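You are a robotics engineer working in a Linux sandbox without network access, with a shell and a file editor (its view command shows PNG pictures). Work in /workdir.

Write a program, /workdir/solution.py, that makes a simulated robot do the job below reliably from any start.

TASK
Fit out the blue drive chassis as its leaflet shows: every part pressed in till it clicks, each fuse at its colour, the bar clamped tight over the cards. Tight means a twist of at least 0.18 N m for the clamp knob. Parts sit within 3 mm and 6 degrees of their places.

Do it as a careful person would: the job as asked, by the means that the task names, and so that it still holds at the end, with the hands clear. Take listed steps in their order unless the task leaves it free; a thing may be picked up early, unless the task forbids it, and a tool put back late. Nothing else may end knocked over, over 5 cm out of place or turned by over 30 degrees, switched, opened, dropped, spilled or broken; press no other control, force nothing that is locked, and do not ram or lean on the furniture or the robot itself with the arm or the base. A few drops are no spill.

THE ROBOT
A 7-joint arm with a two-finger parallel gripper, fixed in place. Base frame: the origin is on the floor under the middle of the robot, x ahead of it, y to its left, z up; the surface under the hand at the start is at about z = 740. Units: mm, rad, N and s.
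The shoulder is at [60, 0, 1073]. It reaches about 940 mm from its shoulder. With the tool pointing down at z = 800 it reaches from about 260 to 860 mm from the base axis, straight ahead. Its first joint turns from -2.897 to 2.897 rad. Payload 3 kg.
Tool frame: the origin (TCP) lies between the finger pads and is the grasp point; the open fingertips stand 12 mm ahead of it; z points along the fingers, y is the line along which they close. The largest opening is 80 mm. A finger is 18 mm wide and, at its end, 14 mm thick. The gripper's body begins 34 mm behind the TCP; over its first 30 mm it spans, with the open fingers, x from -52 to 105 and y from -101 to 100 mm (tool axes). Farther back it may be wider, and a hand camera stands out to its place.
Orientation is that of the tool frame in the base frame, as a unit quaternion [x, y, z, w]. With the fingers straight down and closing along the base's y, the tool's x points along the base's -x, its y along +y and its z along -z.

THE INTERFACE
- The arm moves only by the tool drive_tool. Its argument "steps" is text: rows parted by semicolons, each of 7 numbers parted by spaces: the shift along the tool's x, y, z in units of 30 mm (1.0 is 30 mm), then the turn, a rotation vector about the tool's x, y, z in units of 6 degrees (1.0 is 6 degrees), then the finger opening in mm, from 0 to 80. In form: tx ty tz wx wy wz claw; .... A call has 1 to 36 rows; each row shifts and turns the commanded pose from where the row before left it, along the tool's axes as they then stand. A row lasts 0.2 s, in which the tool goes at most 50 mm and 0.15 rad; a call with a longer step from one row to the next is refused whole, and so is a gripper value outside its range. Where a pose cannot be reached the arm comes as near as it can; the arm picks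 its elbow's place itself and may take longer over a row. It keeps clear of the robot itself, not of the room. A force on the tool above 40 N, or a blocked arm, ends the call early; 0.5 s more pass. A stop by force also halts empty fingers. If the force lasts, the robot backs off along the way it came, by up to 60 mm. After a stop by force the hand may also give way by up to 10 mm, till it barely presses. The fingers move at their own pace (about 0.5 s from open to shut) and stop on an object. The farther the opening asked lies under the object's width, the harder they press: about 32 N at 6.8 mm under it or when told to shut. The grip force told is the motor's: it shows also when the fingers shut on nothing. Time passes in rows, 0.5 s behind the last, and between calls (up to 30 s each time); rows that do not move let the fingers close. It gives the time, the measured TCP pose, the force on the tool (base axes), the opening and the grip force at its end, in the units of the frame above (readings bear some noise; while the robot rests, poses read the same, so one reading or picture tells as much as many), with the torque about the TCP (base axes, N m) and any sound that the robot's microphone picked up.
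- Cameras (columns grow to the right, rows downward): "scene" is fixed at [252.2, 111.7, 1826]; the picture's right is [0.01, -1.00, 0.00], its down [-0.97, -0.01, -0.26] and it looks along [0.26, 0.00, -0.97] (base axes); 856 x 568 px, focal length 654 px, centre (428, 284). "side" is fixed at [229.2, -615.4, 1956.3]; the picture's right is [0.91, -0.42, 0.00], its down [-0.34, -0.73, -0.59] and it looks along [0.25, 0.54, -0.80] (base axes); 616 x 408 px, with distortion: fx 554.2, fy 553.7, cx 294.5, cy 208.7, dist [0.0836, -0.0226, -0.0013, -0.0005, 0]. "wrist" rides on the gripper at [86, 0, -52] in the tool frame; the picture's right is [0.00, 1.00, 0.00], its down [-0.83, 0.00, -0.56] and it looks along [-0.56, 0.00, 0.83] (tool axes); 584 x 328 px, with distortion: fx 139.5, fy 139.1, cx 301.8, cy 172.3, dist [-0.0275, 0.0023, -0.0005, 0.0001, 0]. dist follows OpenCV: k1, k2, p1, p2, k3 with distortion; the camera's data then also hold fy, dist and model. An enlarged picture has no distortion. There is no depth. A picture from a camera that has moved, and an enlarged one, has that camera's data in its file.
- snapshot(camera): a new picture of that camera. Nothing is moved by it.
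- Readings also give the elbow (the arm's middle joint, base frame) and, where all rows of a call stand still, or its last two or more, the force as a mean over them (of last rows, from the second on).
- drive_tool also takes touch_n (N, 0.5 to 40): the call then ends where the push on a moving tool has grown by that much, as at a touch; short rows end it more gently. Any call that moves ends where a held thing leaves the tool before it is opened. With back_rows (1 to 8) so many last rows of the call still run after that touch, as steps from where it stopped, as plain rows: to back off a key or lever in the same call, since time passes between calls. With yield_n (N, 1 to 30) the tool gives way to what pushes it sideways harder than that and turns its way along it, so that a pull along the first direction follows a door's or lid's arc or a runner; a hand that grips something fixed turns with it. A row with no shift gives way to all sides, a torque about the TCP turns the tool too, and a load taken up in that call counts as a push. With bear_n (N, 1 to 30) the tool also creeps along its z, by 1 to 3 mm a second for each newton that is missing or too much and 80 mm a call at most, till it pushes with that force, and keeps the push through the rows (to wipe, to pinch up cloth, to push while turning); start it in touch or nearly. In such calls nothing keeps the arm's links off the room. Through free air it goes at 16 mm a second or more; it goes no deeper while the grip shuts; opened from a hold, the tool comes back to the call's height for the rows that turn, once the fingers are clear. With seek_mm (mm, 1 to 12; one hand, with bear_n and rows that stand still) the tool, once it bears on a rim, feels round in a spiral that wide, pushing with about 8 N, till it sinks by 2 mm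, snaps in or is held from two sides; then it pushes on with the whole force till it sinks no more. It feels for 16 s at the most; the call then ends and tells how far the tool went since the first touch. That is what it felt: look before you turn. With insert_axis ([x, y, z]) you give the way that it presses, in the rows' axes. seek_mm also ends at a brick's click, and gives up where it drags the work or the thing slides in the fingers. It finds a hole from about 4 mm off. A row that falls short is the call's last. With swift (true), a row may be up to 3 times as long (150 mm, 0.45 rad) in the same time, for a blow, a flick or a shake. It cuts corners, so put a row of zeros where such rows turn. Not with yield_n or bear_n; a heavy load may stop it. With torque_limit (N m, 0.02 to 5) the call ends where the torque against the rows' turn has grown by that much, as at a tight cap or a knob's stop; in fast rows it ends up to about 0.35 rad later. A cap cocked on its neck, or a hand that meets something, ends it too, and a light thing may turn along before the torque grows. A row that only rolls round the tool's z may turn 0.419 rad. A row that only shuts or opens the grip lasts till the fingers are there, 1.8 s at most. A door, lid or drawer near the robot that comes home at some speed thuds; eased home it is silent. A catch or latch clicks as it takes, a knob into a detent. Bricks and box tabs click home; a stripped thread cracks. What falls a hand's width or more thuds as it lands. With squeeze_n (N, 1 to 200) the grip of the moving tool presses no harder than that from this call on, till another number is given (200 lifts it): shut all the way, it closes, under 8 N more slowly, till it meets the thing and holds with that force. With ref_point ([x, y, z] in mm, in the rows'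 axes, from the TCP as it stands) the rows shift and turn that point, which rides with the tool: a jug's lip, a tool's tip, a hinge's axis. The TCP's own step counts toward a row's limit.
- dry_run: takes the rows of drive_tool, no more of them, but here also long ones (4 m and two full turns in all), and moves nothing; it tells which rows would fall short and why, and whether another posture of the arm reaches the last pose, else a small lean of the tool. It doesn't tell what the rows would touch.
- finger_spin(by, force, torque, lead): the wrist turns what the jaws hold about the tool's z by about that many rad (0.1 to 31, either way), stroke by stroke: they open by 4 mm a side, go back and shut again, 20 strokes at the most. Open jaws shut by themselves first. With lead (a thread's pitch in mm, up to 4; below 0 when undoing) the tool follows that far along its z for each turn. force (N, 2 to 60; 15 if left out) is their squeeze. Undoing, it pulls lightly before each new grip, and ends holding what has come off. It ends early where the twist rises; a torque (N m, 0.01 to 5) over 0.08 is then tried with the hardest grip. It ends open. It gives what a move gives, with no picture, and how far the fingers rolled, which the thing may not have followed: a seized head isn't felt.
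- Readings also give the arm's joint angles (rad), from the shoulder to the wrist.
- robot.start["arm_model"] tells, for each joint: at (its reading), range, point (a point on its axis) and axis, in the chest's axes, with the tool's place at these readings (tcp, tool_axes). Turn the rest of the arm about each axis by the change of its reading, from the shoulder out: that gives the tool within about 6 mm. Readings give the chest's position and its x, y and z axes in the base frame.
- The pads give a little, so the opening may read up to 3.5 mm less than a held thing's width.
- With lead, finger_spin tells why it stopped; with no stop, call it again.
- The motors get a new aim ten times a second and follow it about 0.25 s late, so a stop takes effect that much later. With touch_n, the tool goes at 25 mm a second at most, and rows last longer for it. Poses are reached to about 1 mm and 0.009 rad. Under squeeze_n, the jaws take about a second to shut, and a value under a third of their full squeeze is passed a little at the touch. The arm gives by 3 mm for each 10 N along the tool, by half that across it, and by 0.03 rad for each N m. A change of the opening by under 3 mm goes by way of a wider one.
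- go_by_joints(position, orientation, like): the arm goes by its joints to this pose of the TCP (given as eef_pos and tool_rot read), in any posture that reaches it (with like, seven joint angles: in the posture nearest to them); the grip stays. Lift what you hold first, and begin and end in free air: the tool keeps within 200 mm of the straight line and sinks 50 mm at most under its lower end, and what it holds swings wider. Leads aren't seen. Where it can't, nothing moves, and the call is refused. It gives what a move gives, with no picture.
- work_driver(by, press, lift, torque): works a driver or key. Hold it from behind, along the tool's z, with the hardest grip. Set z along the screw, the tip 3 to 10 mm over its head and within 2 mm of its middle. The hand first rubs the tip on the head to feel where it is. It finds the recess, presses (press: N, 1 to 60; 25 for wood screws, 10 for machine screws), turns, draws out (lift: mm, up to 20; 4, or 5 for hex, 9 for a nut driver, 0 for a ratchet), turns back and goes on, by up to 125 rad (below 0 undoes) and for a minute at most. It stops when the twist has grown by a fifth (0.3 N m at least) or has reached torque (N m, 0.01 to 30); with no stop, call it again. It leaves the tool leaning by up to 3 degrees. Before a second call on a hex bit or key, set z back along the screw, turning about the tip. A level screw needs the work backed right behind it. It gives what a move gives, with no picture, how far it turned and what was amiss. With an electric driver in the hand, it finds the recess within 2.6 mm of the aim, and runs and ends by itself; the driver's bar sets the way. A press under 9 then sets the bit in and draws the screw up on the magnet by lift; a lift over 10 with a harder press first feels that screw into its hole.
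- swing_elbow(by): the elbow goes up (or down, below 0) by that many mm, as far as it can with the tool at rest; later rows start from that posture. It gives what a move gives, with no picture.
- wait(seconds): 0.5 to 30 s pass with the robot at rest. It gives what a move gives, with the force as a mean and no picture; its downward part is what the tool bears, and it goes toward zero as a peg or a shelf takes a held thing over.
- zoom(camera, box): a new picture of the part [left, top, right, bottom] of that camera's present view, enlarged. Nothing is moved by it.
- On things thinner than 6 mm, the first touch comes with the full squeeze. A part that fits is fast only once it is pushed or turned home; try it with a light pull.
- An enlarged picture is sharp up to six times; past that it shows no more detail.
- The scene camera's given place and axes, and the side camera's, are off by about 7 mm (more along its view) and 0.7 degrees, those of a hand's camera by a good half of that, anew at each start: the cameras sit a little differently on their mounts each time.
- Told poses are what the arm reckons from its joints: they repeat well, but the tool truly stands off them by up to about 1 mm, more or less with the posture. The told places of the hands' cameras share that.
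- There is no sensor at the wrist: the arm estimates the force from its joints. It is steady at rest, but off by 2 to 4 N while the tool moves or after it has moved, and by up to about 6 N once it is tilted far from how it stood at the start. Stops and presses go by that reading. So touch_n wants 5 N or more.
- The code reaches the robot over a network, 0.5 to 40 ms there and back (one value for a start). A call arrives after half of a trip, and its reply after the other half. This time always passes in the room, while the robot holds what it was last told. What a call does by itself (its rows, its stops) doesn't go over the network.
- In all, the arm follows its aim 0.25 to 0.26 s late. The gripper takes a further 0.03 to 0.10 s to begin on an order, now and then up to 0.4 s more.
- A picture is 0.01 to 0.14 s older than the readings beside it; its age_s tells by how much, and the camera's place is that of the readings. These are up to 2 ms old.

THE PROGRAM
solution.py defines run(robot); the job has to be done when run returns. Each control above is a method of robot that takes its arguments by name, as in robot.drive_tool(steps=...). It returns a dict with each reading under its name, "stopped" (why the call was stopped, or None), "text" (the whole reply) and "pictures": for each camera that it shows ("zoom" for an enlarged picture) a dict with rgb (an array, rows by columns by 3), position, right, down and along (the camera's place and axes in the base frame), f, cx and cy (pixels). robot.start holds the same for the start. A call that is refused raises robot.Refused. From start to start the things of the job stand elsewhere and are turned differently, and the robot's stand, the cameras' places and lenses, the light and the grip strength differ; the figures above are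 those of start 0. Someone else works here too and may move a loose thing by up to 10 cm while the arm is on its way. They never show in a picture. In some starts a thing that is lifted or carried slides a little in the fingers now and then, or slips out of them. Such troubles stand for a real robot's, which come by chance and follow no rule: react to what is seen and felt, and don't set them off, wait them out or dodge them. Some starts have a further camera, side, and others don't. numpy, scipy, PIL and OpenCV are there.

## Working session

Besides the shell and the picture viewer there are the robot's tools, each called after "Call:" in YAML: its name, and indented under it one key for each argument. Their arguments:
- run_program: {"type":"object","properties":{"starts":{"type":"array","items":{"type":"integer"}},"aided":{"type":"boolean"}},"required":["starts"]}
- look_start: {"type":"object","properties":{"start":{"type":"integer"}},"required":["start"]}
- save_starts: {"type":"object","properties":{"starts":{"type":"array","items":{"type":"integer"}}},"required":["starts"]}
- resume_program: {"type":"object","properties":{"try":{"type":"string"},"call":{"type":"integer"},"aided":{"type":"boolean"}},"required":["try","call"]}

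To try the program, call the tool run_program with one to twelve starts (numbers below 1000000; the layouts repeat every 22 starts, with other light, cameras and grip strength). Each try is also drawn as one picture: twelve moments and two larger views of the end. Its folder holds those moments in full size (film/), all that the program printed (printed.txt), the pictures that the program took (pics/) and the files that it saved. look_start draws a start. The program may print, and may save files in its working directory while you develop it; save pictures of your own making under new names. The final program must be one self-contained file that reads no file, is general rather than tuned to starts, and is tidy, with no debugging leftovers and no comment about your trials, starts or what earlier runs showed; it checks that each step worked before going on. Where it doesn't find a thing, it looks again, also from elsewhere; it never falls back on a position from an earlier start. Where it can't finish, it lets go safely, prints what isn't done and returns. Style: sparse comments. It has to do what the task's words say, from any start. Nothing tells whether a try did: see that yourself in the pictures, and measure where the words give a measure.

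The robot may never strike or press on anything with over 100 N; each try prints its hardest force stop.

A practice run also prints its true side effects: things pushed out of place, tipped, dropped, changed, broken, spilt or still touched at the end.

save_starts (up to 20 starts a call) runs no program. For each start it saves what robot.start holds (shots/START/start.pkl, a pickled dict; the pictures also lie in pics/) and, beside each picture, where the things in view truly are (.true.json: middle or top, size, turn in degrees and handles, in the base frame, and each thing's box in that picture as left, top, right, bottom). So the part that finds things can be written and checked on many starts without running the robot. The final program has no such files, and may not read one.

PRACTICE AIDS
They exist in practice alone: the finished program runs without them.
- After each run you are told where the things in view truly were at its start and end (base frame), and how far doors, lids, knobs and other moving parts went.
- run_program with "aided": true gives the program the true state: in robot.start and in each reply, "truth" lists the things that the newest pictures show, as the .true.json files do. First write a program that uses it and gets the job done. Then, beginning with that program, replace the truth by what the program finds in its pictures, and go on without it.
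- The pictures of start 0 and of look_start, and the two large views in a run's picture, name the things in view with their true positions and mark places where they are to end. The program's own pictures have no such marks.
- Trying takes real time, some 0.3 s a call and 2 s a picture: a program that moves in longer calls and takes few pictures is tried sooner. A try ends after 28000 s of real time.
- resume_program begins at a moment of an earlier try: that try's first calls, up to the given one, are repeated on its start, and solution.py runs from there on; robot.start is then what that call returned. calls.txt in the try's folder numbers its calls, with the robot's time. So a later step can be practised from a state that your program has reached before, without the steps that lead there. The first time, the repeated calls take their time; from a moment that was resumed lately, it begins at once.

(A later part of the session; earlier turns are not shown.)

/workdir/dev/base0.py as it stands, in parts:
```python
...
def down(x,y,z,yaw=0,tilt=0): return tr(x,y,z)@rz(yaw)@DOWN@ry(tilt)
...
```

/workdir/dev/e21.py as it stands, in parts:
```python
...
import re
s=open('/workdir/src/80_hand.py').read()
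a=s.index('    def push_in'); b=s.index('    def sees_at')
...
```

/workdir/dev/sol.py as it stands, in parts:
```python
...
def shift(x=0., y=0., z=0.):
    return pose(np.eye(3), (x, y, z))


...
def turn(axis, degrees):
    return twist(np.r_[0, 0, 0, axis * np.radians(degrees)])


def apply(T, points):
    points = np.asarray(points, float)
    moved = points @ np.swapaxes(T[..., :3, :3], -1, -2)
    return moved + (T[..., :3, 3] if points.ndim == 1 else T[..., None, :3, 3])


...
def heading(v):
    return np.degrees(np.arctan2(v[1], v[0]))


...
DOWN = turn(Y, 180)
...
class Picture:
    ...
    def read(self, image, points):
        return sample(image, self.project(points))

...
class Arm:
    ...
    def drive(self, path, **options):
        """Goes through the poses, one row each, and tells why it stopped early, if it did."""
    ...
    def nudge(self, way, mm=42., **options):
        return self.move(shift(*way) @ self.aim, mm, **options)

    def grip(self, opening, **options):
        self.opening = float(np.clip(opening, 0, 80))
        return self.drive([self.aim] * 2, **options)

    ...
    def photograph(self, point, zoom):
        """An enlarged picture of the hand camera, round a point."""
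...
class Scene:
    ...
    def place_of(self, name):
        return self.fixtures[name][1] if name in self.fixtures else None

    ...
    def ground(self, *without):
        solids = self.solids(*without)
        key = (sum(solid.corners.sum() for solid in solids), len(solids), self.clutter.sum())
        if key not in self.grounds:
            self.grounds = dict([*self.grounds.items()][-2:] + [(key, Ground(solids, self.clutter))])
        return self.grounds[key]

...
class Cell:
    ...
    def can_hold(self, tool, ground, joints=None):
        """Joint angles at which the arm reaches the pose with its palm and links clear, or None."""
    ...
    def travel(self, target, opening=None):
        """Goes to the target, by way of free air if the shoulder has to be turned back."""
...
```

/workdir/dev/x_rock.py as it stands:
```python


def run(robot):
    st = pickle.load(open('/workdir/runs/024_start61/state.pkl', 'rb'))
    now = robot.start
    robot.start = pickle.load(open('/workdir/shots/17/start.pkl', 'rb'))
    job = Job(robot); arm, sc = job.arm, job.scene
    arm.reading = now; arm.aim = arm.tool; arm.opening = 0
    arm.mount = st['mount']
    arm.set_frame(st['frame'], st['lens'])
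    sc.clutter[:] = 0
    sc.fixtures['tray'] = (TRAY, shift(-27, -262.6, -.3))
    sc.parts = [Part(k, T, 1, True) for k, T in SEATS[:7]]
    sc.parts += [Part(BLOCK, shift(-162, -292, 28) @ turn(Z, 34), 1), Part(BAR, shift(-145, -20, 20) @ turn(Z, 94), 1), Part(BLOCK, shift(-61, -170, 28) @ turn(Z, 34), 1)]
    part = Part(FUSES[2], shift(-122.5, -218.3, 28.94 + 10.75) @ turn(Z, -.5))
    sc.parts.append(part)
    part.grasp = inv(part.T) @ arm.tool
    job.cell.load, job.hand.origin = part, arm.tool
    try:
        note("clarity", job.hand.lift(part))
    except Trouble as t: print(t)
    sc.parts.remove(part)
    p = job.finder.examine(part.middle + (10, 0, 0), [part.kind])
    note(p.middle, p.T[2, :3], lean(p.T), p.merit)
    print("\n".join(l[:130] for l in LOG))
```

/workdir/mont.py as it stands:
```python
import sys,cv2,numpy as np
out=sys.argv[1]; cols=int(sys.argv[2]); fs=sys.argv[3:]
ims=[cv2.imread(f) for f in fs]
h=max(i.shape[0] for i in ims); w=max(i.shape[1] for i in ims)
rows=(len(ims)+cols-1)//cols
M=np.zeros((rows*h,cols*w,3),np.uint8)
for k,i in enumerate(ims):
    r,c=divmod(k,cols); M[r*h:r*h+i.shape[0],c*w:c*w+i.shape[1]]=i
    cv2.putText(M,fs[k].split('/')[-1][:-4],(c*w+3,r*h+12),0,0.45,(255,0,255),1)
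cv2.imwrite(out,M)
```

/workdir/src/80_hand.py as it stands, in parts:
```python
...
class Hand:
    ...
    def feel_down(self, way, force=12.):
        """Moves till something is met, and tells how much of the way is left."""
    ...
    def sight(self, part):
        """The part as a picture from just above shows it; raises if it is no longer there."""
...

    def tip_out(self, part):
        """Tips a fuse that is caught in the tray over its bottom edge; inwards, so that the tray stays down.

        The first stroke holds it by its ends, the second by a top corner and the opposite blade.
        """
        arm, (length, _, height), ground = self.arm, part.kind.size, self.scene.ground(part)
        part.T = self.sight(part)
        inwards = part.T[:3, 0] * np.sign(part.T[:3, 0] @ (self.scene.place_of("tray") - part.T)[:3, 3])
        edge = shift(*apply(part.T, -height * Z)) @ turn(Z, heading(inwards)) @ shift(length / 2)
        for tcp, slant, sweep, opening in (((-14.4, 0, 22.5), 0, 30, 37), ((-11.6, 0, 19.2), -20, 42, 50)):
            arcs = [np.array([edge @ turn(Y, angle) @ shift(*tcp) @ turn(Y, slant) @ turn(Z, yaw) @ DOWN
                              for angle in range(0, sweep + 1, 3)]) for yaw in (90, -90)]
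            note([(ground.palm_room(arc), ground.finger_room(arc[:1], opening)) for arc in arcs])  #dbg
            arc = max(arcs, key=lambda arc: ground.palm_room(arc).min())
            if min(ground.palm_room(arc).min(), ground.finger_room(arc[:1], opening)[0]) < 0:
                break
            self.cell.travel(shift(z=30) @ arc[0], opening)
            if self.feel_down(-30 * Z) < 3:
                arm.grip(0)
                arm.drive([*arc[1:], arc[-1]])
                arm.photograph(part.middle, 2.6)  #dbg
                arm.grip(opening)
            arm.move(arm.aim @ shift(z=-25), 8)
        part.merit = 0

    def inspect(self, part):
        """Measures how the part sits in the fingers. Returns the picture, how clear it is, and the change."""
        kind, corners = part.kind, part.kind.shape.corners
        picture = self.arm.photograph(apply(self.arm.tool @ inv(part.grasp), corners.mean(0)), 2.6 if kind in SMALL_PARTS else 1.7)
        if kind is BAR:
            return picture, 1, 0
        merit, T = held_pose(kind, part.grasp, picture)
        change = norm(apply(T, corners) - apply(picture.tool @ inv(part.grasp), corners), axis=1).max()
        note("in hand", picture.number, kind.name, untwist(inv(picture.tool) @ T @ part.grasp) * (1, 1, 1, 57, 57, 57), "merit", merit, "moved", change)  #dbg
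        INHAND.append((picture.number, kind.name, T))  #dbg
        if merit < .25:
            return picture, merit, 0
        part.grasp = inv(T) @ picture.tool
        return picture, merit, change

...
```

```bash
cd /workdir && for r in 025 026 027 028; do echo == $r; cut -c1-170 runs/${r}_start61/printed.txt | tail -32; done
```

```text
== 025
514.2 [-120.93 -218.     37.15] tilt [ 0.12 -0.2 ] yaw -0.5 err [-0.35  0.61 -0.56] F [-2.6, -0.9, 1.2] Tz -0.19 w 8.2 38.0 q [-0.124, 0.531, -0.124, 
# 5 [-0.12, -0.08, -0.19] None
515.3 [-119.64 -218.1    38.55] tilt [0.14 4.61] yaw -0.5 err [-0.8   0.53 -0.17] F [-0.7, 0.1, -2.3] Tz -0.25 w 8.2 37.5 q [-0.094, 0.548, -0.154, 2.
# 10 [-0.13, -0.13, -0.25] None
516.5 [-117.14 -218.5    39.15] tilt [0.16 9.67] yaw -0.5 err [-0.14  0.14 -0.42] F [-0.9, 1.7, -1.5] Tz -0.18 w 8.2 38.1 q [-0.077, 0.576, -0.173, 2.
# 15 [-0.29, -0.16, -0.18] None
517.6 [-115.04 -217.61   40.15] tilt [ 0.32 14.5 ] yaw -0.6 err [ 0.07  1.06 -0.12] F [0.8, 1.5, -1.7] Tz -0.04 w 8.2 38.0 q [-0.066, 0.607, -0.182, 1
# 20 [-0.22, -0.42, -0.04] None
518.7 [-113.04 -218.01   40.66] tilt [ 0.46 19.61] yaw -0.6 err [ 0.11  0.67 -0.14] F [0.3, 2.4, -1.3] Tz 0.08 w 8.2 37.9 q [-0.061, 0.649, -0.188, 1.
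# 25 [-0.47, -0.23, 0.08] None
519.8 [-111.44 -218.01   40.66] tilt [ 0.49 24.28] yaw -0.6 err [-0.28  0.69 -0.49] F [-0.3, 0.7, -0.9] Tz -0.03 w 8.2 38.4 q [-0.056, 0.695, -0.192, 
# 30 [-0.25, -0.33, -0.03] None
520.9 [-109.14 -217.81   40.46] tilt [ 0.38 29.46] yaw -0.5 err [ 0.01  0.9  -0.87] F [0.0, 0.3, -0.8] Tz -0.04 w 8.2 37.7 q [-0.054, 0.75, -0.194, 1.
# 35 [-0.21, -0.28, -0.04] None
522.0 [-106.94 -218.01   40.57] tilt [ 0.68 34.35] yaw -0.6 err [ 0.19  0.72 -0.77] F [2.8, 0.0, -1.4] Tz -0.07 w 8.2 37.6 q [-0.056, 0.812, -0.194, 1
# 40 [-0.18, -0.33, -0.07] None
523.1 [-105.14 -217.51   40.27] tilt [ 0.43 39.32] yaw -0.5 err [-0.02  1.24 -0.89] F [-1.7, 1.4, -0.6] Tz 0.0 w 8.2 37.9 q [-0.056, 0.878, -0.194, 1.
# 45 [-0.21, -0.3, 0.0] None
524.2 [-103.04 -218.62   40.57] tilt [ 0.58 44.32] yaw -0.5 err [ 0.09  0.15 -0.24] F [0.2, 1.6, -2.1] Tz 0.16 w 8.2 38.1 q [-0.063, 0.953, -0.192, 1.
# 50 [-0.16, -0.12, 0.16] None
526.0 [-103.36 -218.62   55.17] tilt [ 0.65 44.58] yaw -0.4 err [-0.24  0.15 -0.64] F [1.3, 0.4, -2.4] Tz 0.02 w 8.2 38.5 q [-0.059, 0.927, -0.194, 1.
527.0 [-103.16 -218.62   55.67] tilt [ 0.65 44.58] yaw -0.4 err [-0.04  0.15 -0.14] F [1.5, 1.0, -2.1] Tz 0.05 w 8.2 37.8 q [-0.059, 0.927, -0.194, 1.
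== 026
Traceback (most recent call last):
  File "solution.py", line 2531, in run
    note("clarity", job.hand.lift(part))
                    ~~~~~~~~~~~~~^^^^^^
  File "solution.py", line 2171, in lift
    raise Trouble(f"the {part.kind.name} did not come free")
<run_path>.Trouble: the orange fuse did not come free
514.5 [-122.77 -217.9    58.04] tilt [ 0.32 -4.9 ] yaw -0.5 err [-0.53  0.7  -0.5 ] F [-0.8, 2.1, -4.5] Tz -0.23 w 8.2 38.2 q [-0.
515.4 [-122.47 -217.9    58.24] tilt [ 0.21 -5.24] yaw -0.4 err [-0.23  0.7  -0.3 ] F [-0.2, 0.5, -4.2] Tz -0.24 w 8.2 38.0 q [-0.
# in hand 0 orange fuse [ 0.01 -0.07 -0.03 -0.14 -0.72  0.  ] merit 0.74 moved 0.38
# tray 0.69 0.2
518.0 [-122.43 -218.2    37.24] tilt [-0.25 -5.7 ] yaw -0.5 err [-0.2  0.4  0.7] F [-0.3, 2.3, -1.0] Tz -0.18 w 8.2 37.9 q [-0.171
518.9 [-122.43 -218.5    36.14] tilt [ 0.21 -5.13] yaw -0.4 err [-0.2  0.1 -0.4] F [-0.3, 1.7, 0.5] Tz -0.13 w 11.3 0.0 q [-0.176,
520.4 [-121.97 -218.8    61.94] tilt [ 0.21 -5.13] yaw -0.4 err [ 0.26 -0.09 -0.05] F [-1.3, 1.1, -1.4] Tz -0.16 w 11.3 0.0 q [-0.
521.3 [-122.7  -218.2    81.24] tilt [ 0.21 -5.13] yaw -0.4 err [-0.47  0.51 -0.76] F [-0.5, 0.9, 0.5] Tz -0.21 w 11.3 0.0 q [-0.1
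523.0 [-122.48 -218.4    65.74] tilt [ -0.11 -15.02] yaw -0.9 err [-0.18 -0.33  0.33] F [-0.5, 1.3, 0.8] Tz -0.23 w 19.1 0.0 q [-0
524.9 [-122.23 -218.6    35.84] tilt [ -0.11 -15.02] yaw -0.9 err [ 0.13 -0.41  0.32] F [-0.2, 1.3, 0.2] Tz 0.03 w 19.1 0.1 q [-0.
526.0 [-122.33 -218.3    35.74] tilt [ -0.23 -15.02] yaw -0.9 err [ 0.03 -0.11  0.22] F [0.5, 2.0, 0.2] Tz 0.02 w 8.2 38.0 q [-0.3
529.3 [ -97.84 -218.22   39.18] tilt [ 0.72 49.45] yaw -0.8 err [1.19 0.11 0.24] F [0.4, 1.6, -0.8] Tz 0.06 w 8.6 38.1 q [-0.049, 
530.4 [ -98.74 -218.32   39.08] tilt [ 0.78 50.07] yaw -0.9 err [0.29 0.01 0.14] F [-0.1, 1.1, -1.2] Tz 0.01 w 18.3 0.0 q [-0.049,
531.7 [ -97.88 -218.42   69.38] tilt [ 0.61 49.96] yaw -0.8 err [ 1.15 -0.09  0.44] F [0.4, 1.5, -1.2] Tz -0.08 w 18.3 0.0 q [-0.0
534.1 [  -2.7  -219.7   211.02] tilt [-0.23  0.14] yaw -0.3 err [ 0.46 -0.45  0.95] F [-0.6, 2.2, -0.4] Tz -0.22 w 79.6 0.0 q [-0.
535.9 [-117.99 -281.01  173.45] tilt [-0.23  0.14] yaw -0.3 err [-0.13  0.37 -0.28] F [-0.8, 2.0, -0.5] Tz -0.15 w 79.6 0.1 q [-0.
537.8 [ -83.79 -154.94  173.81] tilt [ 0.22 -0.15] yaw -30.3 err [0.68 0.02 0.08] F [-0.7, 1.8, -0.5] Tz -0.2 w 79.6 0.1 q [0.103,
== 027
Traceback (most recent call last):
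  File "solution.py", line 2532, in run
    note("clarity", job.hand.lift(part))
                    ~~~~~~~~~~~~~^^^^^^
  File "solution.py", line 2171, in lift
    raise Trouble(f"the {part.kind.name} did not come free")
<run_path>.Trouble: the orange fuse did not come free
514.5 [-122.77 -217.9    58.04] tilt [ 0.32 -4.9 ] yaw -0.5 err [-0.53  0.7  -0.5 ] F [-0.8, 2.1, -4.5] Tz -0.23 w 8.2 38.2 q [-0.
515.4 [-122.47 -217.9    58.24] tilt [ 0.21 -5.24] yaw -0.4 err [-0.23  0.7  -0.3 ] F [-0.2, 0.5, -4.2] Tz -0.24 w 8.2 38.0 q [-0.
# in hand 0 orange fuse [ 0.01 -0.07 -0.03 -0.14 -0.72  0.  ] merit 0.74 moved 0.38
# tray 0.69 0.2
518.2 [-122.13 -218.6    37.24] tilt [-0.25 -5.7 ] yaw -0.5 err [ 0.1 -0.   0.7] F [-1.6, 3.1, 1.3] Tz -0.11 w 8.2 37.9 q [-0.173,
519.1 [-122.03 -218.9    36.04] tilt [ 0.21 -5.13] yaw -0.4 err [ 0.2 -0.3 -0.5] F [-0.2, 1.3, 0.3] Tz -0.05 w 11.3 0.0 q [-0.176,
520.6 [-121.97 -218.5    62.14] tilt [ 0.21 -5.13] yaw -0.4 err [0.26 0.21 0.05] F [-0.9, 0.7, 0.4] Tz -0.23 w 11.3 0.0 q [-0.162,
521.5 [-122.2  -218.1    81.44] tilt [ 0.21 -5.13] yaw -0.4 err [ 0.03  0.61 -0.65] F [0.5, 0.6, 0.1] Tz -0.21 w 11.3 0.0 q [-0.15
523.2 [-122.18 -218.4    65.34] tilt [ -0.13 -15.15] yaw -1.0 err [-0.18  0.07 -0.07] F [-1.1, 1.5, 0.4] Tz -0.21 w 19.1 0.0 q [-0
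525.1 [-121.93 -218.7    35.84] tilt [ -0.12 -15.15] yaw -0.9 err [ 0.13 -0.25  0.46] F [1.0, 2.1, -0.7] Tz -0.03 w 19.1 0.1 q [-0
526.2 [-122.13 -218.5    35.44] tilt [ -0.12 -15.15] yaw -0.9 err [-0.07 -0.05  0.06] F [0.6, 1.6, 0.8] Tz 0.02 w 8.2 38.0 q [-0.3
529.5 [ -97.64 -218.62   39.48] tilt [ 1.01 49.34] yaw -0.9 err [1.09 0.11 0.54] F [1.3, 1.5, -1.3] Tz 0.05 w 8.6 38.7 q [-0.052, 
530.6 [ -98.64 -219.02   39.18] tilt [ 0.73 49.96] yaw -0.8 err [ 0.09 -0.29  0.24] F [0.5, 1.0, -1.1] Tz -0.04 w 18.3 0.0 q [-0.0
531.9 [ -97.68 -218.52   69.08] tilt [ 0.73 49.81] yaw -0.8 err [1.05 0.21 0.14] F [0.5, 1.4, -0.6] Tz -0.04 w 18.3 0.0 q [-0.047,
534.6 [-106.39 -218.61   70.97] tilt [ -0.36 -14.9 ] yaw -1.0 err [0.87 0.02 0.16] F [-1.3, 1.0, -0.1] Tz -0.15 w 18.3 0.1 q [-0.2
536.5 [-106.44 -219.31   41.57] tilt [ -0.24 -14.9 ] yaw -1.0 err [ 0.51 -0.68  0.7 ] F [-0.5, 2.2, 0.7] Tz -0.22 w 18.3 0.0 q [-0
537.6 [-106.64 -219.01   41.17] tilt [ -0.11 -14.9 ] yaw -0.9 err [ 0.31 -0.38  0.3 ] F [-0.8, 0.5, -0.1] Tz -0.17 w 8.6 38.3 q [-
540.4 [ -91.14 -219.43   40.59] tilt [ 0.71 34.6 ] yaw -1.1 err [-0.54 -0.61  7.86] F [-9.1, 2.3, 18.4] Tz 0.17 w 8.2 38.6 q [-0.0
541.9 [ -90.84 -218.93   40.09] tilt [ 0.67 34.6 ] yaw -1.0 err [-0.23 -0.11  7.36] F [1.2, 0.2, -1.7] Tz 0.06 w 19.1 0.1 q [-0.00
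543.2 [ -90.37 -219.03   63.39] tilt [ 0.59 34.97] yaw -1.1 err [ 0.23 -0.21  0.66] F [0.3, 1.4, -0.9] Tz 0.01 w 19.1 0.0 q [-0.00
545.3 [  -3.3  -220.2   210.52] tilt [ 0.   -0.09] yaw -0.3 err [-0.44 -0.55  0.45] F [-0.6, 0.6, 0.9] Tz -0.17 w 80.0 0.1 q [-0.0
547.0 [-117.89 -281.71  173.85] tilt [ 0.   -0.09] yaw -0.3 err [-0.33  0.07  0.12] F [-0.6, 0.9, -0.5] Tz -0.18 w 80.0 0.0 q [-0.
549.0 [ -83.99 -155.44  173.71] tilt [-0.3   0.11] yaw -30.2 err [ 0.18 -0.08 -0.02] F [-0.6, 2.2, 0.8] Tz -0.2 w 80.0 0.1 q [0.14
== 028
553.3 [ -24.23 -318.18   50.79] tilt [-1.54 -0.  ] yaw -90.2 err [-0.3  -0.7   0.93] F [-1.2, 1.0, -1.3] Tz -0.03 w 28.5 37.8 q [-
554.0 [ -24.33 -317.18   49.79] tilt [-1.54  0.16] yaw -90.2 err [-0.6  -0.07  0.49] F [-0.1, 0.6, -0.7] Tz -0.09 w 28.5 37.8 q [-
554.7 [ -24.23 -317.28   49.69] tilt [-1.54  0.16] yaw -90.2 err [-0.8   0.05  0.35] F [-0.1, 1.3, -0.4] Tz -0.08 w 28.5 37.8 q [-
556.0 [ -23.32 -317.78   44.29] tilt [-1.29  0.24] yaw -90.2 err [ 0.11 -0.45  7.75] F [-0.3, 1.1, 0.1] Tz -0.08 w 28.5 38.9 q [-0
557.1 [ -23.12 -317.08   43.09] tilt [-1.7   0.32] yaw -90.2 err [0.31 0.25 6.55] F [-0.5, 2.9, 1.6] Tz -0.09 w 28.5 38.0 q [-0.10
558.3 [ -23.32 -317.08   42.99] tilt [-1.54  0.48] yaw -90.2 err [0.11 0.25 6.45] F [-1.5, 1.1, 1.3] Tz -0.08 w 28.5 38.1 q [-0.10
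# missed pocket -2.5
559.0 [ -23.93 -316.98   48.69] tilt [-1.7   0.16] yaw -90.2 err [-0.5   0.35 -1.17] F [-0.1, 1.9, -1.3] Tz -0.22 w 28.5 37.8 q [-
559.7 [ -23.84 -322.38   50.29] tilt [-1.37  0.16] yaw -90.4 err [0.1  0.1  0.43] F [0.7, 1.5, -0.3] Tz -0.26 w 28.5 38.0 q [-0.11
560.4 [ -23.84 -322.38   50.39] tilt [-1.62  0.24] yaw -90.2 err [0.16 0.17 0.79] F [1.0, 0.8, 0.8] Tz -0.25 w 28.5 38.4 q [-0.11,
561.6 [ -23.83 -322.58   44.09] tilt [-1.37  0.49] yaw -90.5 err [ 0.17 -0.03  7.29] F [0.6, 1.4, -0.1] Tz -0.09 w 28.5 37.6 q [-0
562.7 [ -23.53 -322.28   44.09] tilt [-1.45  0.4 ] yaw -90.2 err [0.47 0.27 7.29] F [0.0, 2.0, 0.2] Tz -0.16 w 28.5 37.6 q [-0.113
563.8 [ -24.23 -322.18   44.09] tilt [-1.54  0.  ] yaw -90.4 err [-0.23  0.37  7.29] F [-1.4, 1.0, -0.4] Tz -0.09 w 28.5 38.0 q [-
# missed pocket 2.5
564.5 [ -24.43 -322.48   49.38] tilt [-1.86 -0.16] yaw -90.2 err [-0.44  0.07 -0.47] F [-0.5, 2.1, -2.4] Tz -0.11 w 28.5 37.9 q [-
565.2 [ -23.93 -315.58   50.29] tilt [-1.7 -0. ] yaw -90.2 err [ 0.01 -0.6   0.43] F [0.2, 0.3, 0.9] Tz -0.08 w 28.5 37.6 q [-0.09
565.9 [ -24.13 -314.58   50.19] tilt [-1.7   0.16] yaw -90.2 err [-0.22  0.05  0.59] F [-0.6, 0.0, 0.1] Tz -0.04 w 28.5 38.4 q [-0
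566.6 [ -24.13 -314.68   50.09] tilt [-1.7   0.16] yaw -90.2 err [-0.4   0.2   0.69] F [-0.2, 0.3, 0.1] Tz -0.07 w 28.5 37.8 q [-0
567.9 [ -23.32 -315.38   44.39] tilt [-1.37  0.16] yaw -90.4 err [ 0.41 -0.5   7.79] F [0.8, 0.7, -0.5] Tz -0.27 w 28.5 38.0 q [-0
569.0 [ -23.02 -315.48   43.69] tilt [-1.45  0.24] yaw -90.2 err [ 0.71 -0.6   7.09] F [0.1, 0.5, -0.2] Tz -0.2 w 28.5 37.8 q [-0.
570.1 [ -23.42 -315.08   43.69] tilt [-1.37  0.32] yaw -90.2 err [ 0.31 -0.2   7.09] F [-0.6, 1.3, 1.1] Tz -0.26 w 28.5 38.1 q [-0
# missed pocket -5
570.8 [ -24.33 -314.98   49.29] tilt [-1.62  0.08] yaw -90.2 err [-0.6  -0.1  -0.57] F [-1.4, 0.1, -2.6] Tz -0.3 w 28.5 38.4 q [-0
571.5 [ -24.04 -324.58   50.19] tilt [-1.13  0.24] yaw -90.4 err [-0.1   0.4   0.33] F [0.4, 1.0, 0.1] Tz -0.24 w 28.5 37.6 q [-0.
572.2 [ -24.04 -324.98   50.29] tilt [-1.7   0.16] yaw -90.0 err [-0.16  0.25  0.63] F [1.1, 0.6, 1.3] Tz -0.2 w 28.5 37.9 q [-0.1
573.4 [ -23.83 -325.08   44.89] tilt [-1.29  0.24] yaw -90.2 err [0.05 0.15 8.03] F [1.1, -0.1, 0.2] Tz -0.33 w 28.5 38.4 q [-0.12
574.5 [ -23.33 -324.98   44.29] tilt [-1.37  0.32] yaw -90.4 err [0.55 0.25 7.43] F [1.1, 1.2, -0.2] Tz -0.19 w 28.5 37.6 q [-0.11
575.5 [ -23.83 -324.68   44.19] tilt [-1.61  0.41] yaw -90.5 err [0.05 0.55 7.33] F [-1.2, 2.1, 4.2] Tz -0.06 w 28.5 37.8 q [-0.11
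# missed pocket 5
576.6 [ -23.73 -325.68   44.29] tilt [-1.94 -0.08] yaw -90.0 err [ 0.15 -0.45  0.1 ] F [-0.2, 0.9, 0.9] Tz -0.04 w 40.2 0.1 q [-0.
577.9 [ -24.56 -325.28   64.98] tilt [-1.94 -0.08] yaw -90.0 err [-0.65 -0.05 -0.44] F [-1.2, 1.1, 0.4] Tz -0.21 w 40.2 0.0 q [-0.
# delivered False False
```

```bash
cd /workdir && cp -r src dev/src_before_roll && python3 - <<'E'
import re
p='src/80_hand.py'
s=open(p).read()
a=s.index('    def tip_out(self, part):'); b=s.index('    def inspect(self, part):')
s=s[:a]+'''    def tip_out(self, part):
        """Tips a fuse that is caught in the tray over its bottom edge. The fingertips roll on the tray and so hold it down."""
        arm, (length, width, height), ground = self.arm, part.kind.size, self.scene.ground(part)
        part.T, part.merit = self.sight(part), 0
        inwards = part.T[:3, 0] * np.sign(part.T[:3, 0] @ (self.scene.place_of("tray") - part.T)[:3, 3])
        edge = shift(*apply(part.T, -height * Z)) @ turn(Z, heading(inwards)) @ shift(length / 2 + 1)
        arcs = [np.array([edge @ turn(Y, angle) @ shift(-9, 0, 12) @ turn(Z, yaw) @ DOWN for angle in range(3, 52, 3)])
                for yaw in (0, 180)]
        arc = next((arc for arc in arcs if all(self.cell.can_hold(tool, ground) is not None for tool in arc[::4])), None)
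        for _ in range(0 if arc is None else 3):
            self.cell.travel(shift(z=30) @ arc[0], width + 9)
            if self.feel_down(-35 * Z, 8) > 8:
                break
            level = shift(z=(arm.aim - arc[0])[2, 3])
            arm.grip(0)
            if arm.width > width - 2:
                arm.drive([*level @ arc, level @ arc[-1]])
            arm.photograph(part.middle, 2.6)  #dbg
            arm.grip(width + 9)
            arm.nudge(30 * Z, 10)

'''+s[b:]
open(p,'w').write(s)
E
./build.sh dev dev/x_rock.py
```

```text
2540 solution.py
```

Call:
resume_program:
  try: "024_start61"
  call: 360

```text
start 61: the program ran to its end; ended at 568 s after 37 calls; force stops 3, the hardest at 40 N; side effects: none; picture: runs/030_start61/film.png
truly, at the start (base frame, mm): retaining bar middle [564.0, 55.0, 756.0], turned -86.0 degrees; main card middle [623.0, 345.0, 788.0], turned -88.0 degrees; axis card middle [620.0, 402.0, 788.0], turned -88.0 degrees; axis card middle [625.0, 282.0, 788.0], turned -88.0 degrees; axis card middle [622.0, 372.0, 788.0], turned -88.0 degrees; axis card middle [624.0, 312.0, 788.0], turned -88.0 degrees; yellow fuse middle [610.0, -190.0, 763.0], turned -90.0 degrees; green fuse middle [553.0, -317.0, 744.0], turned -155.0 degrees; orange fuse middle [586.0, -145.0, 764.0], turned 90.0 degrees; relay middle [426.0, -217.0, 758.0], turned -103.0 degrees; relay middle [843.0, -228.0, 754.0], turned -94.0 degrees; terminal block middle [648.0, -95.0, 754.0], turned -56.0 degrees; terminal block middle [807.0, -92.0, 754.0], turned -163.0 degrees; terminal block middle [547.0, -217.0, 754.0], turned 124.0 degrees; terminal block middle [479.0, 67.0, 754.0], turned -136.0 degrees; clamp knob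 middle [747.0, 300.0, 748.0], turned 79.0 degrees
truly, at the end (base frame, mm): retaining bar middle [564.0, 55.0, 756.0], turned -86.0 degrees; main card middle [750.0, 139.0, 798.0], turned -90.0 degrees; axis card middle [751.0, 41.0, 797.0], turned -90.0 degrees; axis card middle [750.0, 73.0, 797.0], turned -90.0 degrees; axis card middle [750.0, 8.0, 798.0], turned -90.0 degrees; axis card middle [750.0, 105.0, 798.0], turned -90.0 degrees; yellow fuse middle [653.0, 200.0, 770.0], turned 90.0 degrees; green fuse middle [653.0, 173.0, 770.0], turned 90.0 degrees; orange fuse middle [614.0, -143.0, 772.0], turned 89.0 degrees; relay middle [426.0, -217.0, 758.0], turned -103.0 degrees; relay middle [843.0, -228.0, 754.0], turned -94.0 degrees; terminal block middle [648.0, -95.0, 754.0], turned -56.0 degrees; terminal block middle [807.0, -92.0, 754.0], turned -163.0 degrees; terminal block middle [547.0, -217.0, 754.0], turned 124.0 degrees; terminal block middle [479.0, 67.0, 754.0], turned -136.0 degrees; clamp knob middle [747.0, 300.0, 748.0], turned 79.0 degrees
18.01   31.47] tilt [ 0.86 50.48] yaw -0.5 err [-0.46  0.3   0.92] F [-1.7, 1.5, -0.8] Tz 0.06 w 8.6 38.1 q [-0.0
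533.9 [-104.13 -218.01   31.47] tilt [ 0.74 50.99] yaw -0.6 err [-0.36  0.3   0.92] F [0.0, 1.4, 0.1] Tz 0.01 w 17.6 0.0 q [-0.079
535.2 [-104.47 -218.42   61.47] tilt [ 0.74 50.99] yaw -0.6 err [-0.7  -0.1   0.92] F [0.5, 0.9, -0.9] Tz 0.0 w 17.6 0.2 q [-0.073
538.3 [-116.47 -218.21   62.05] tilt [0.37 3.12] yaw -0.8 err [-0.68 -0.08  0.7 ] F [0.0, 0.9, 0.9] Tz -0.15 w 17.6 0.1 q [-0.115,
540.4 [-116.32 -218.8    28.55] tilt [0.26 3.01] yaw -0.8 err [-0.29 -0.65  1.95] F [0.3, 0.1, 1.2] Tz 0.08 w 17.6 0.0 q [-0.126, 
541.5 [-116.42 -218.9    28.45] tilt [0.25 2.89] yaw -0.7 err [-0.39 -0.75  1.85] F [-8.9, 0.9, 25.9] Tz 0.04 w 8.6 38.2 q [-0.127
545.6 [-104.93 -218.21   31.77] tilt [ 0.73 50.73] yaw -1.1 err [-1.16  0.1   3.08] F [-4.1, 0.9, 8.9] Tz 0.0 w 8.6 38.1 q [-0.079
547.5 [-105.03 -218.31   31.87] tilt [ 0.9  50.32] yaw -1.2 err [-1.26 -0.    3.18] F [-0.2, 0.5, -0.8] Tz 0.04 w 17.6 0.1 q [-0.0
548.9 [-104.77 -218.32   59.87] tilt [ 0.74 50.94] yaw -0.6 err [-1.   -0.    1.18] F [0.7, 2.0, -0.1] Tz -0.02 w 17.6 0.0 q [-0.0
552.0 [-116.77 -218.01   62.65] tilt [0.02 2.89] yaw -0.7 err [-0.98  0.12  1.3 ] F [0.6, 0.5, -0.5] Tz -0.19 w 17.6 0.0 q [-0.112
554.1 [-116.52 -218.5    28.65] tilt [0.02 2.78] yaw -0.7 err [-0.39 -0.42  1.84] F [-0.8, 0.8, 1.1] Tz -0.15 w 17.6 0.0 q [-0.124
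555.2 [-116.22 -218.8    28.85] tilt [-0.09  2.66] yaw -1.0 err [-0.09 -0.72  2.04] F [-0.6, 0.3, 5.6] Tz -0.19 w 8.2 38.3 q [-0.1
559.3 [-105.43 -218.71   34.47] tilt [ 0.96 50.32] yaw -1.1 err [-1.66 -0.4   5.57] F [-6.7, 2.6, 14.6] Tz -0.15 w 8.2 38.6 q [-0.
560.8 [-105.63 -218.81   34.47] tilt [ 1.01 50.06] yaw -1.2 err [-1.86 -0.5   5.57] F [0.7, -0.3, 0.5] Tz -0.11 w 18.3 0.1 q [-0.0
562.1 [-105.07 -218.42   60.17] tilt [ 0.5  50.94] yaw -0.8 err [-1.3  -0.1   1.27] F [0.1, 1.9, -0.9] Tz 0.1 w 18.3 0.0 q [-0.073
564.5 [ -20.49 -219.39  208.  ] tilt [0.12 0.03] yaw 0.1 err [-1.45 -0.48  1.58] F [0.0, 1.2, -0.3] Tz -0.09 w 80.0 0.1 q [-0.087,
566.3 [-133.78 -281.2   170.12] tilt [0.12 0.03] yaw 0.1 err [-0.04 -0.15  0.06] F [0.5, 1.4, -0.4] Tz -0.16 w 80.0 0.1 q [-0.178,
568.2 [-100.78 -154.73  170.48] tilt [ 0.25 -0.03] yaw -30.1 err [-0.43 -0.1   0.42] F [-0.1, 0.9, -0.1] Tz -0.21 w 80.0 0.1 q [0.
# examine [-113.03 -218.02   29.65] [('orange fuse', np.float64(0.08), np.float64(0.09))] [5, 7, 6]
# [ -95.92 -218.32   33.24] [ 1.   -0.   -0.05] 93.15 0.08
```

```bash
cd /workdir && head -20 runs/030_start61/printed.txt | cut -c1-140; ls runs/030_start61/pics; python3 mont.py pics/a.png 3 $(ls runs/030_start61/pics/*.png | sed -n '3,8p')
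```

```text
the orange fuse did not come free
514.5 [-122.77 -217.9    58.04] tilt [ 0.32 -4.9 ] yaw -0.5 err [-0.53  0.7  -0.5 ] F [-0.8, 2.1, -4.5] Tz -0.23 w 8.2 38.2 q [-0.
515.4 [-122.47 -217.9    58.24] tilt [ 0.21 -5.24] yaw -0.4 err [-0.23  0.7  -0.3 ] F [0.2, 0.7, -4.1] Tz -0.25 w 8.2 38.0 q [-0.1
# in hand 0 orange fuse [ 0.01 -0.07 -0.04 -0.13 -0.77  0.  ] merit 0.74 moved 0.41
# tray 0.68 0.2
518.0 [-122.43 -218.3    37.24] tilt [-0.25 -5.7 ] yaw -0.5 err [-0.2  0.3  0.7] F [-0.2, 2.0, -0.7] Tz -0.17 w 8.2 37.9 q [-0.173
518.9 [-122.33 -218.6    36.14] tilt [ 0.21 -5.13] yaw -0.4 err [-0.1  0.  -0.4] F [-0.2, 1.8, 0.5] Tz -0.13 w 11.3 0.0 q [-0.176,
520.4 [-122.07 -218.8    61.64] tilt [ 0.21 -5.13] yaw -0.4 err [ 0.16 -0.09 -0.38] F [-1.3, 1.3, -1.3] Tz -0.19 w 11.3 0.0 q [-0.
# sight 1 orange fuse [-0.45  0.03 -0.01  0.33  0.25 -0.27] 83 0.91
521.4 [-122.4  -218.4    81.14] tilt [ 0.21 -5.13] yaw -0.4 err [-0.17  0.31 -0.21] F [-0.4, 0.6, 0.6] Tz -0.21 w 11.3 0.0 q [-0.1
523.0 [-115.77 -218.01   60.85] tilt [-0.2   2.78] yaw -1.0 err [ 0.02  0.12 -0.5 ] F [-1.1, 1.6, 0.7] Tz -0.18 w 18.3 0.1 q [-0.1
525.5 [-115.32 -217.71   28.55] tilt [-0.09  2.78] yaw -1.0 err [0.46 0.38 2.37] F [-0.2, 1.4, 0.5] Tz -0.03 w 18.3 0.0 q [-0.115,
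526.4 [-115.72 -217.41   28.55] tilt [-0.2   2.78] yaw -1.0 err [0.06 0.68 2.37] F [0.1, 1.6, 0.4] Tz -0.05 w 18.3 0.0 q [-0.115, 
527.5 [-115.02 -218.31   28.45] tilt [-0.09  2.78] yaw -1.0 err [ 0.76 -0.22  2.27] F [-0.7, 0.7, 3.8] Tz -0.12 w 18.3 0.2 q [-0.1
528.6 [-115.72 -218.71   29.35] tilt [-0.09  2.89] yaw -0.8 err [-0.7 -0.4  0.9] F [0.3, -0.7, -0.6] Tz -0.11 w 8.6 37.9 q [-0.119
532.8 [-104.23 -218.01   31.47] tilt [ 0.86 50.48] yaw -0.5 err [-0.46  0.3   0.92] F [-1.7, 1.5, -0.8] Tz 0.06 w 8.6 38.1 q [-0.0
533.9 [-104.13 -218.01   31.47] tilt [ 0.74 50.99] yaw -0.6 err [-0.36  0.3   0.92] F [0.0, 1.4, 0.1] Tz 0.01 w 17.6 0.0 q [-0.079
535.2 [-104.47 -218.42   61.47] tilt [ 0.74 50.99] yaw -0.6 err [-0.7  -0.1   0.92] F [0.5, 0.9, -0.9] Tz 0.0 w 17.6 0.2 q [-0.073
538.3 [-116.47 -218.21   62.05] tilt [0.37 3.12] yaw -0.8 err [-0.68 -0.08  0.7 ] F [0.0, 0.9, 0.9] Tz -0.15 w 17.6 0.1 q [-0.115,
540.4 [-116.32 -218.8    28.55] tilt [0.26 3.01] yaw -0.8 err [-0.29 -0.65  1.95] F [0.3, 0.1, 1.2] Tz 0.08 w 17.6 0.0 q [-0.126, 
404_zoom.json
404_zoom.png
408_zoom.json
408_zoom.png
416_zoom.json
416_zoom.png
424_zoom.json
424_zoom.png
431_zoom.json
431_zoom.png
435_zoom.json
435_zoom.png
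437_zoom.json
437_zoom.png
439_zoom.json
439_zoom.png
```

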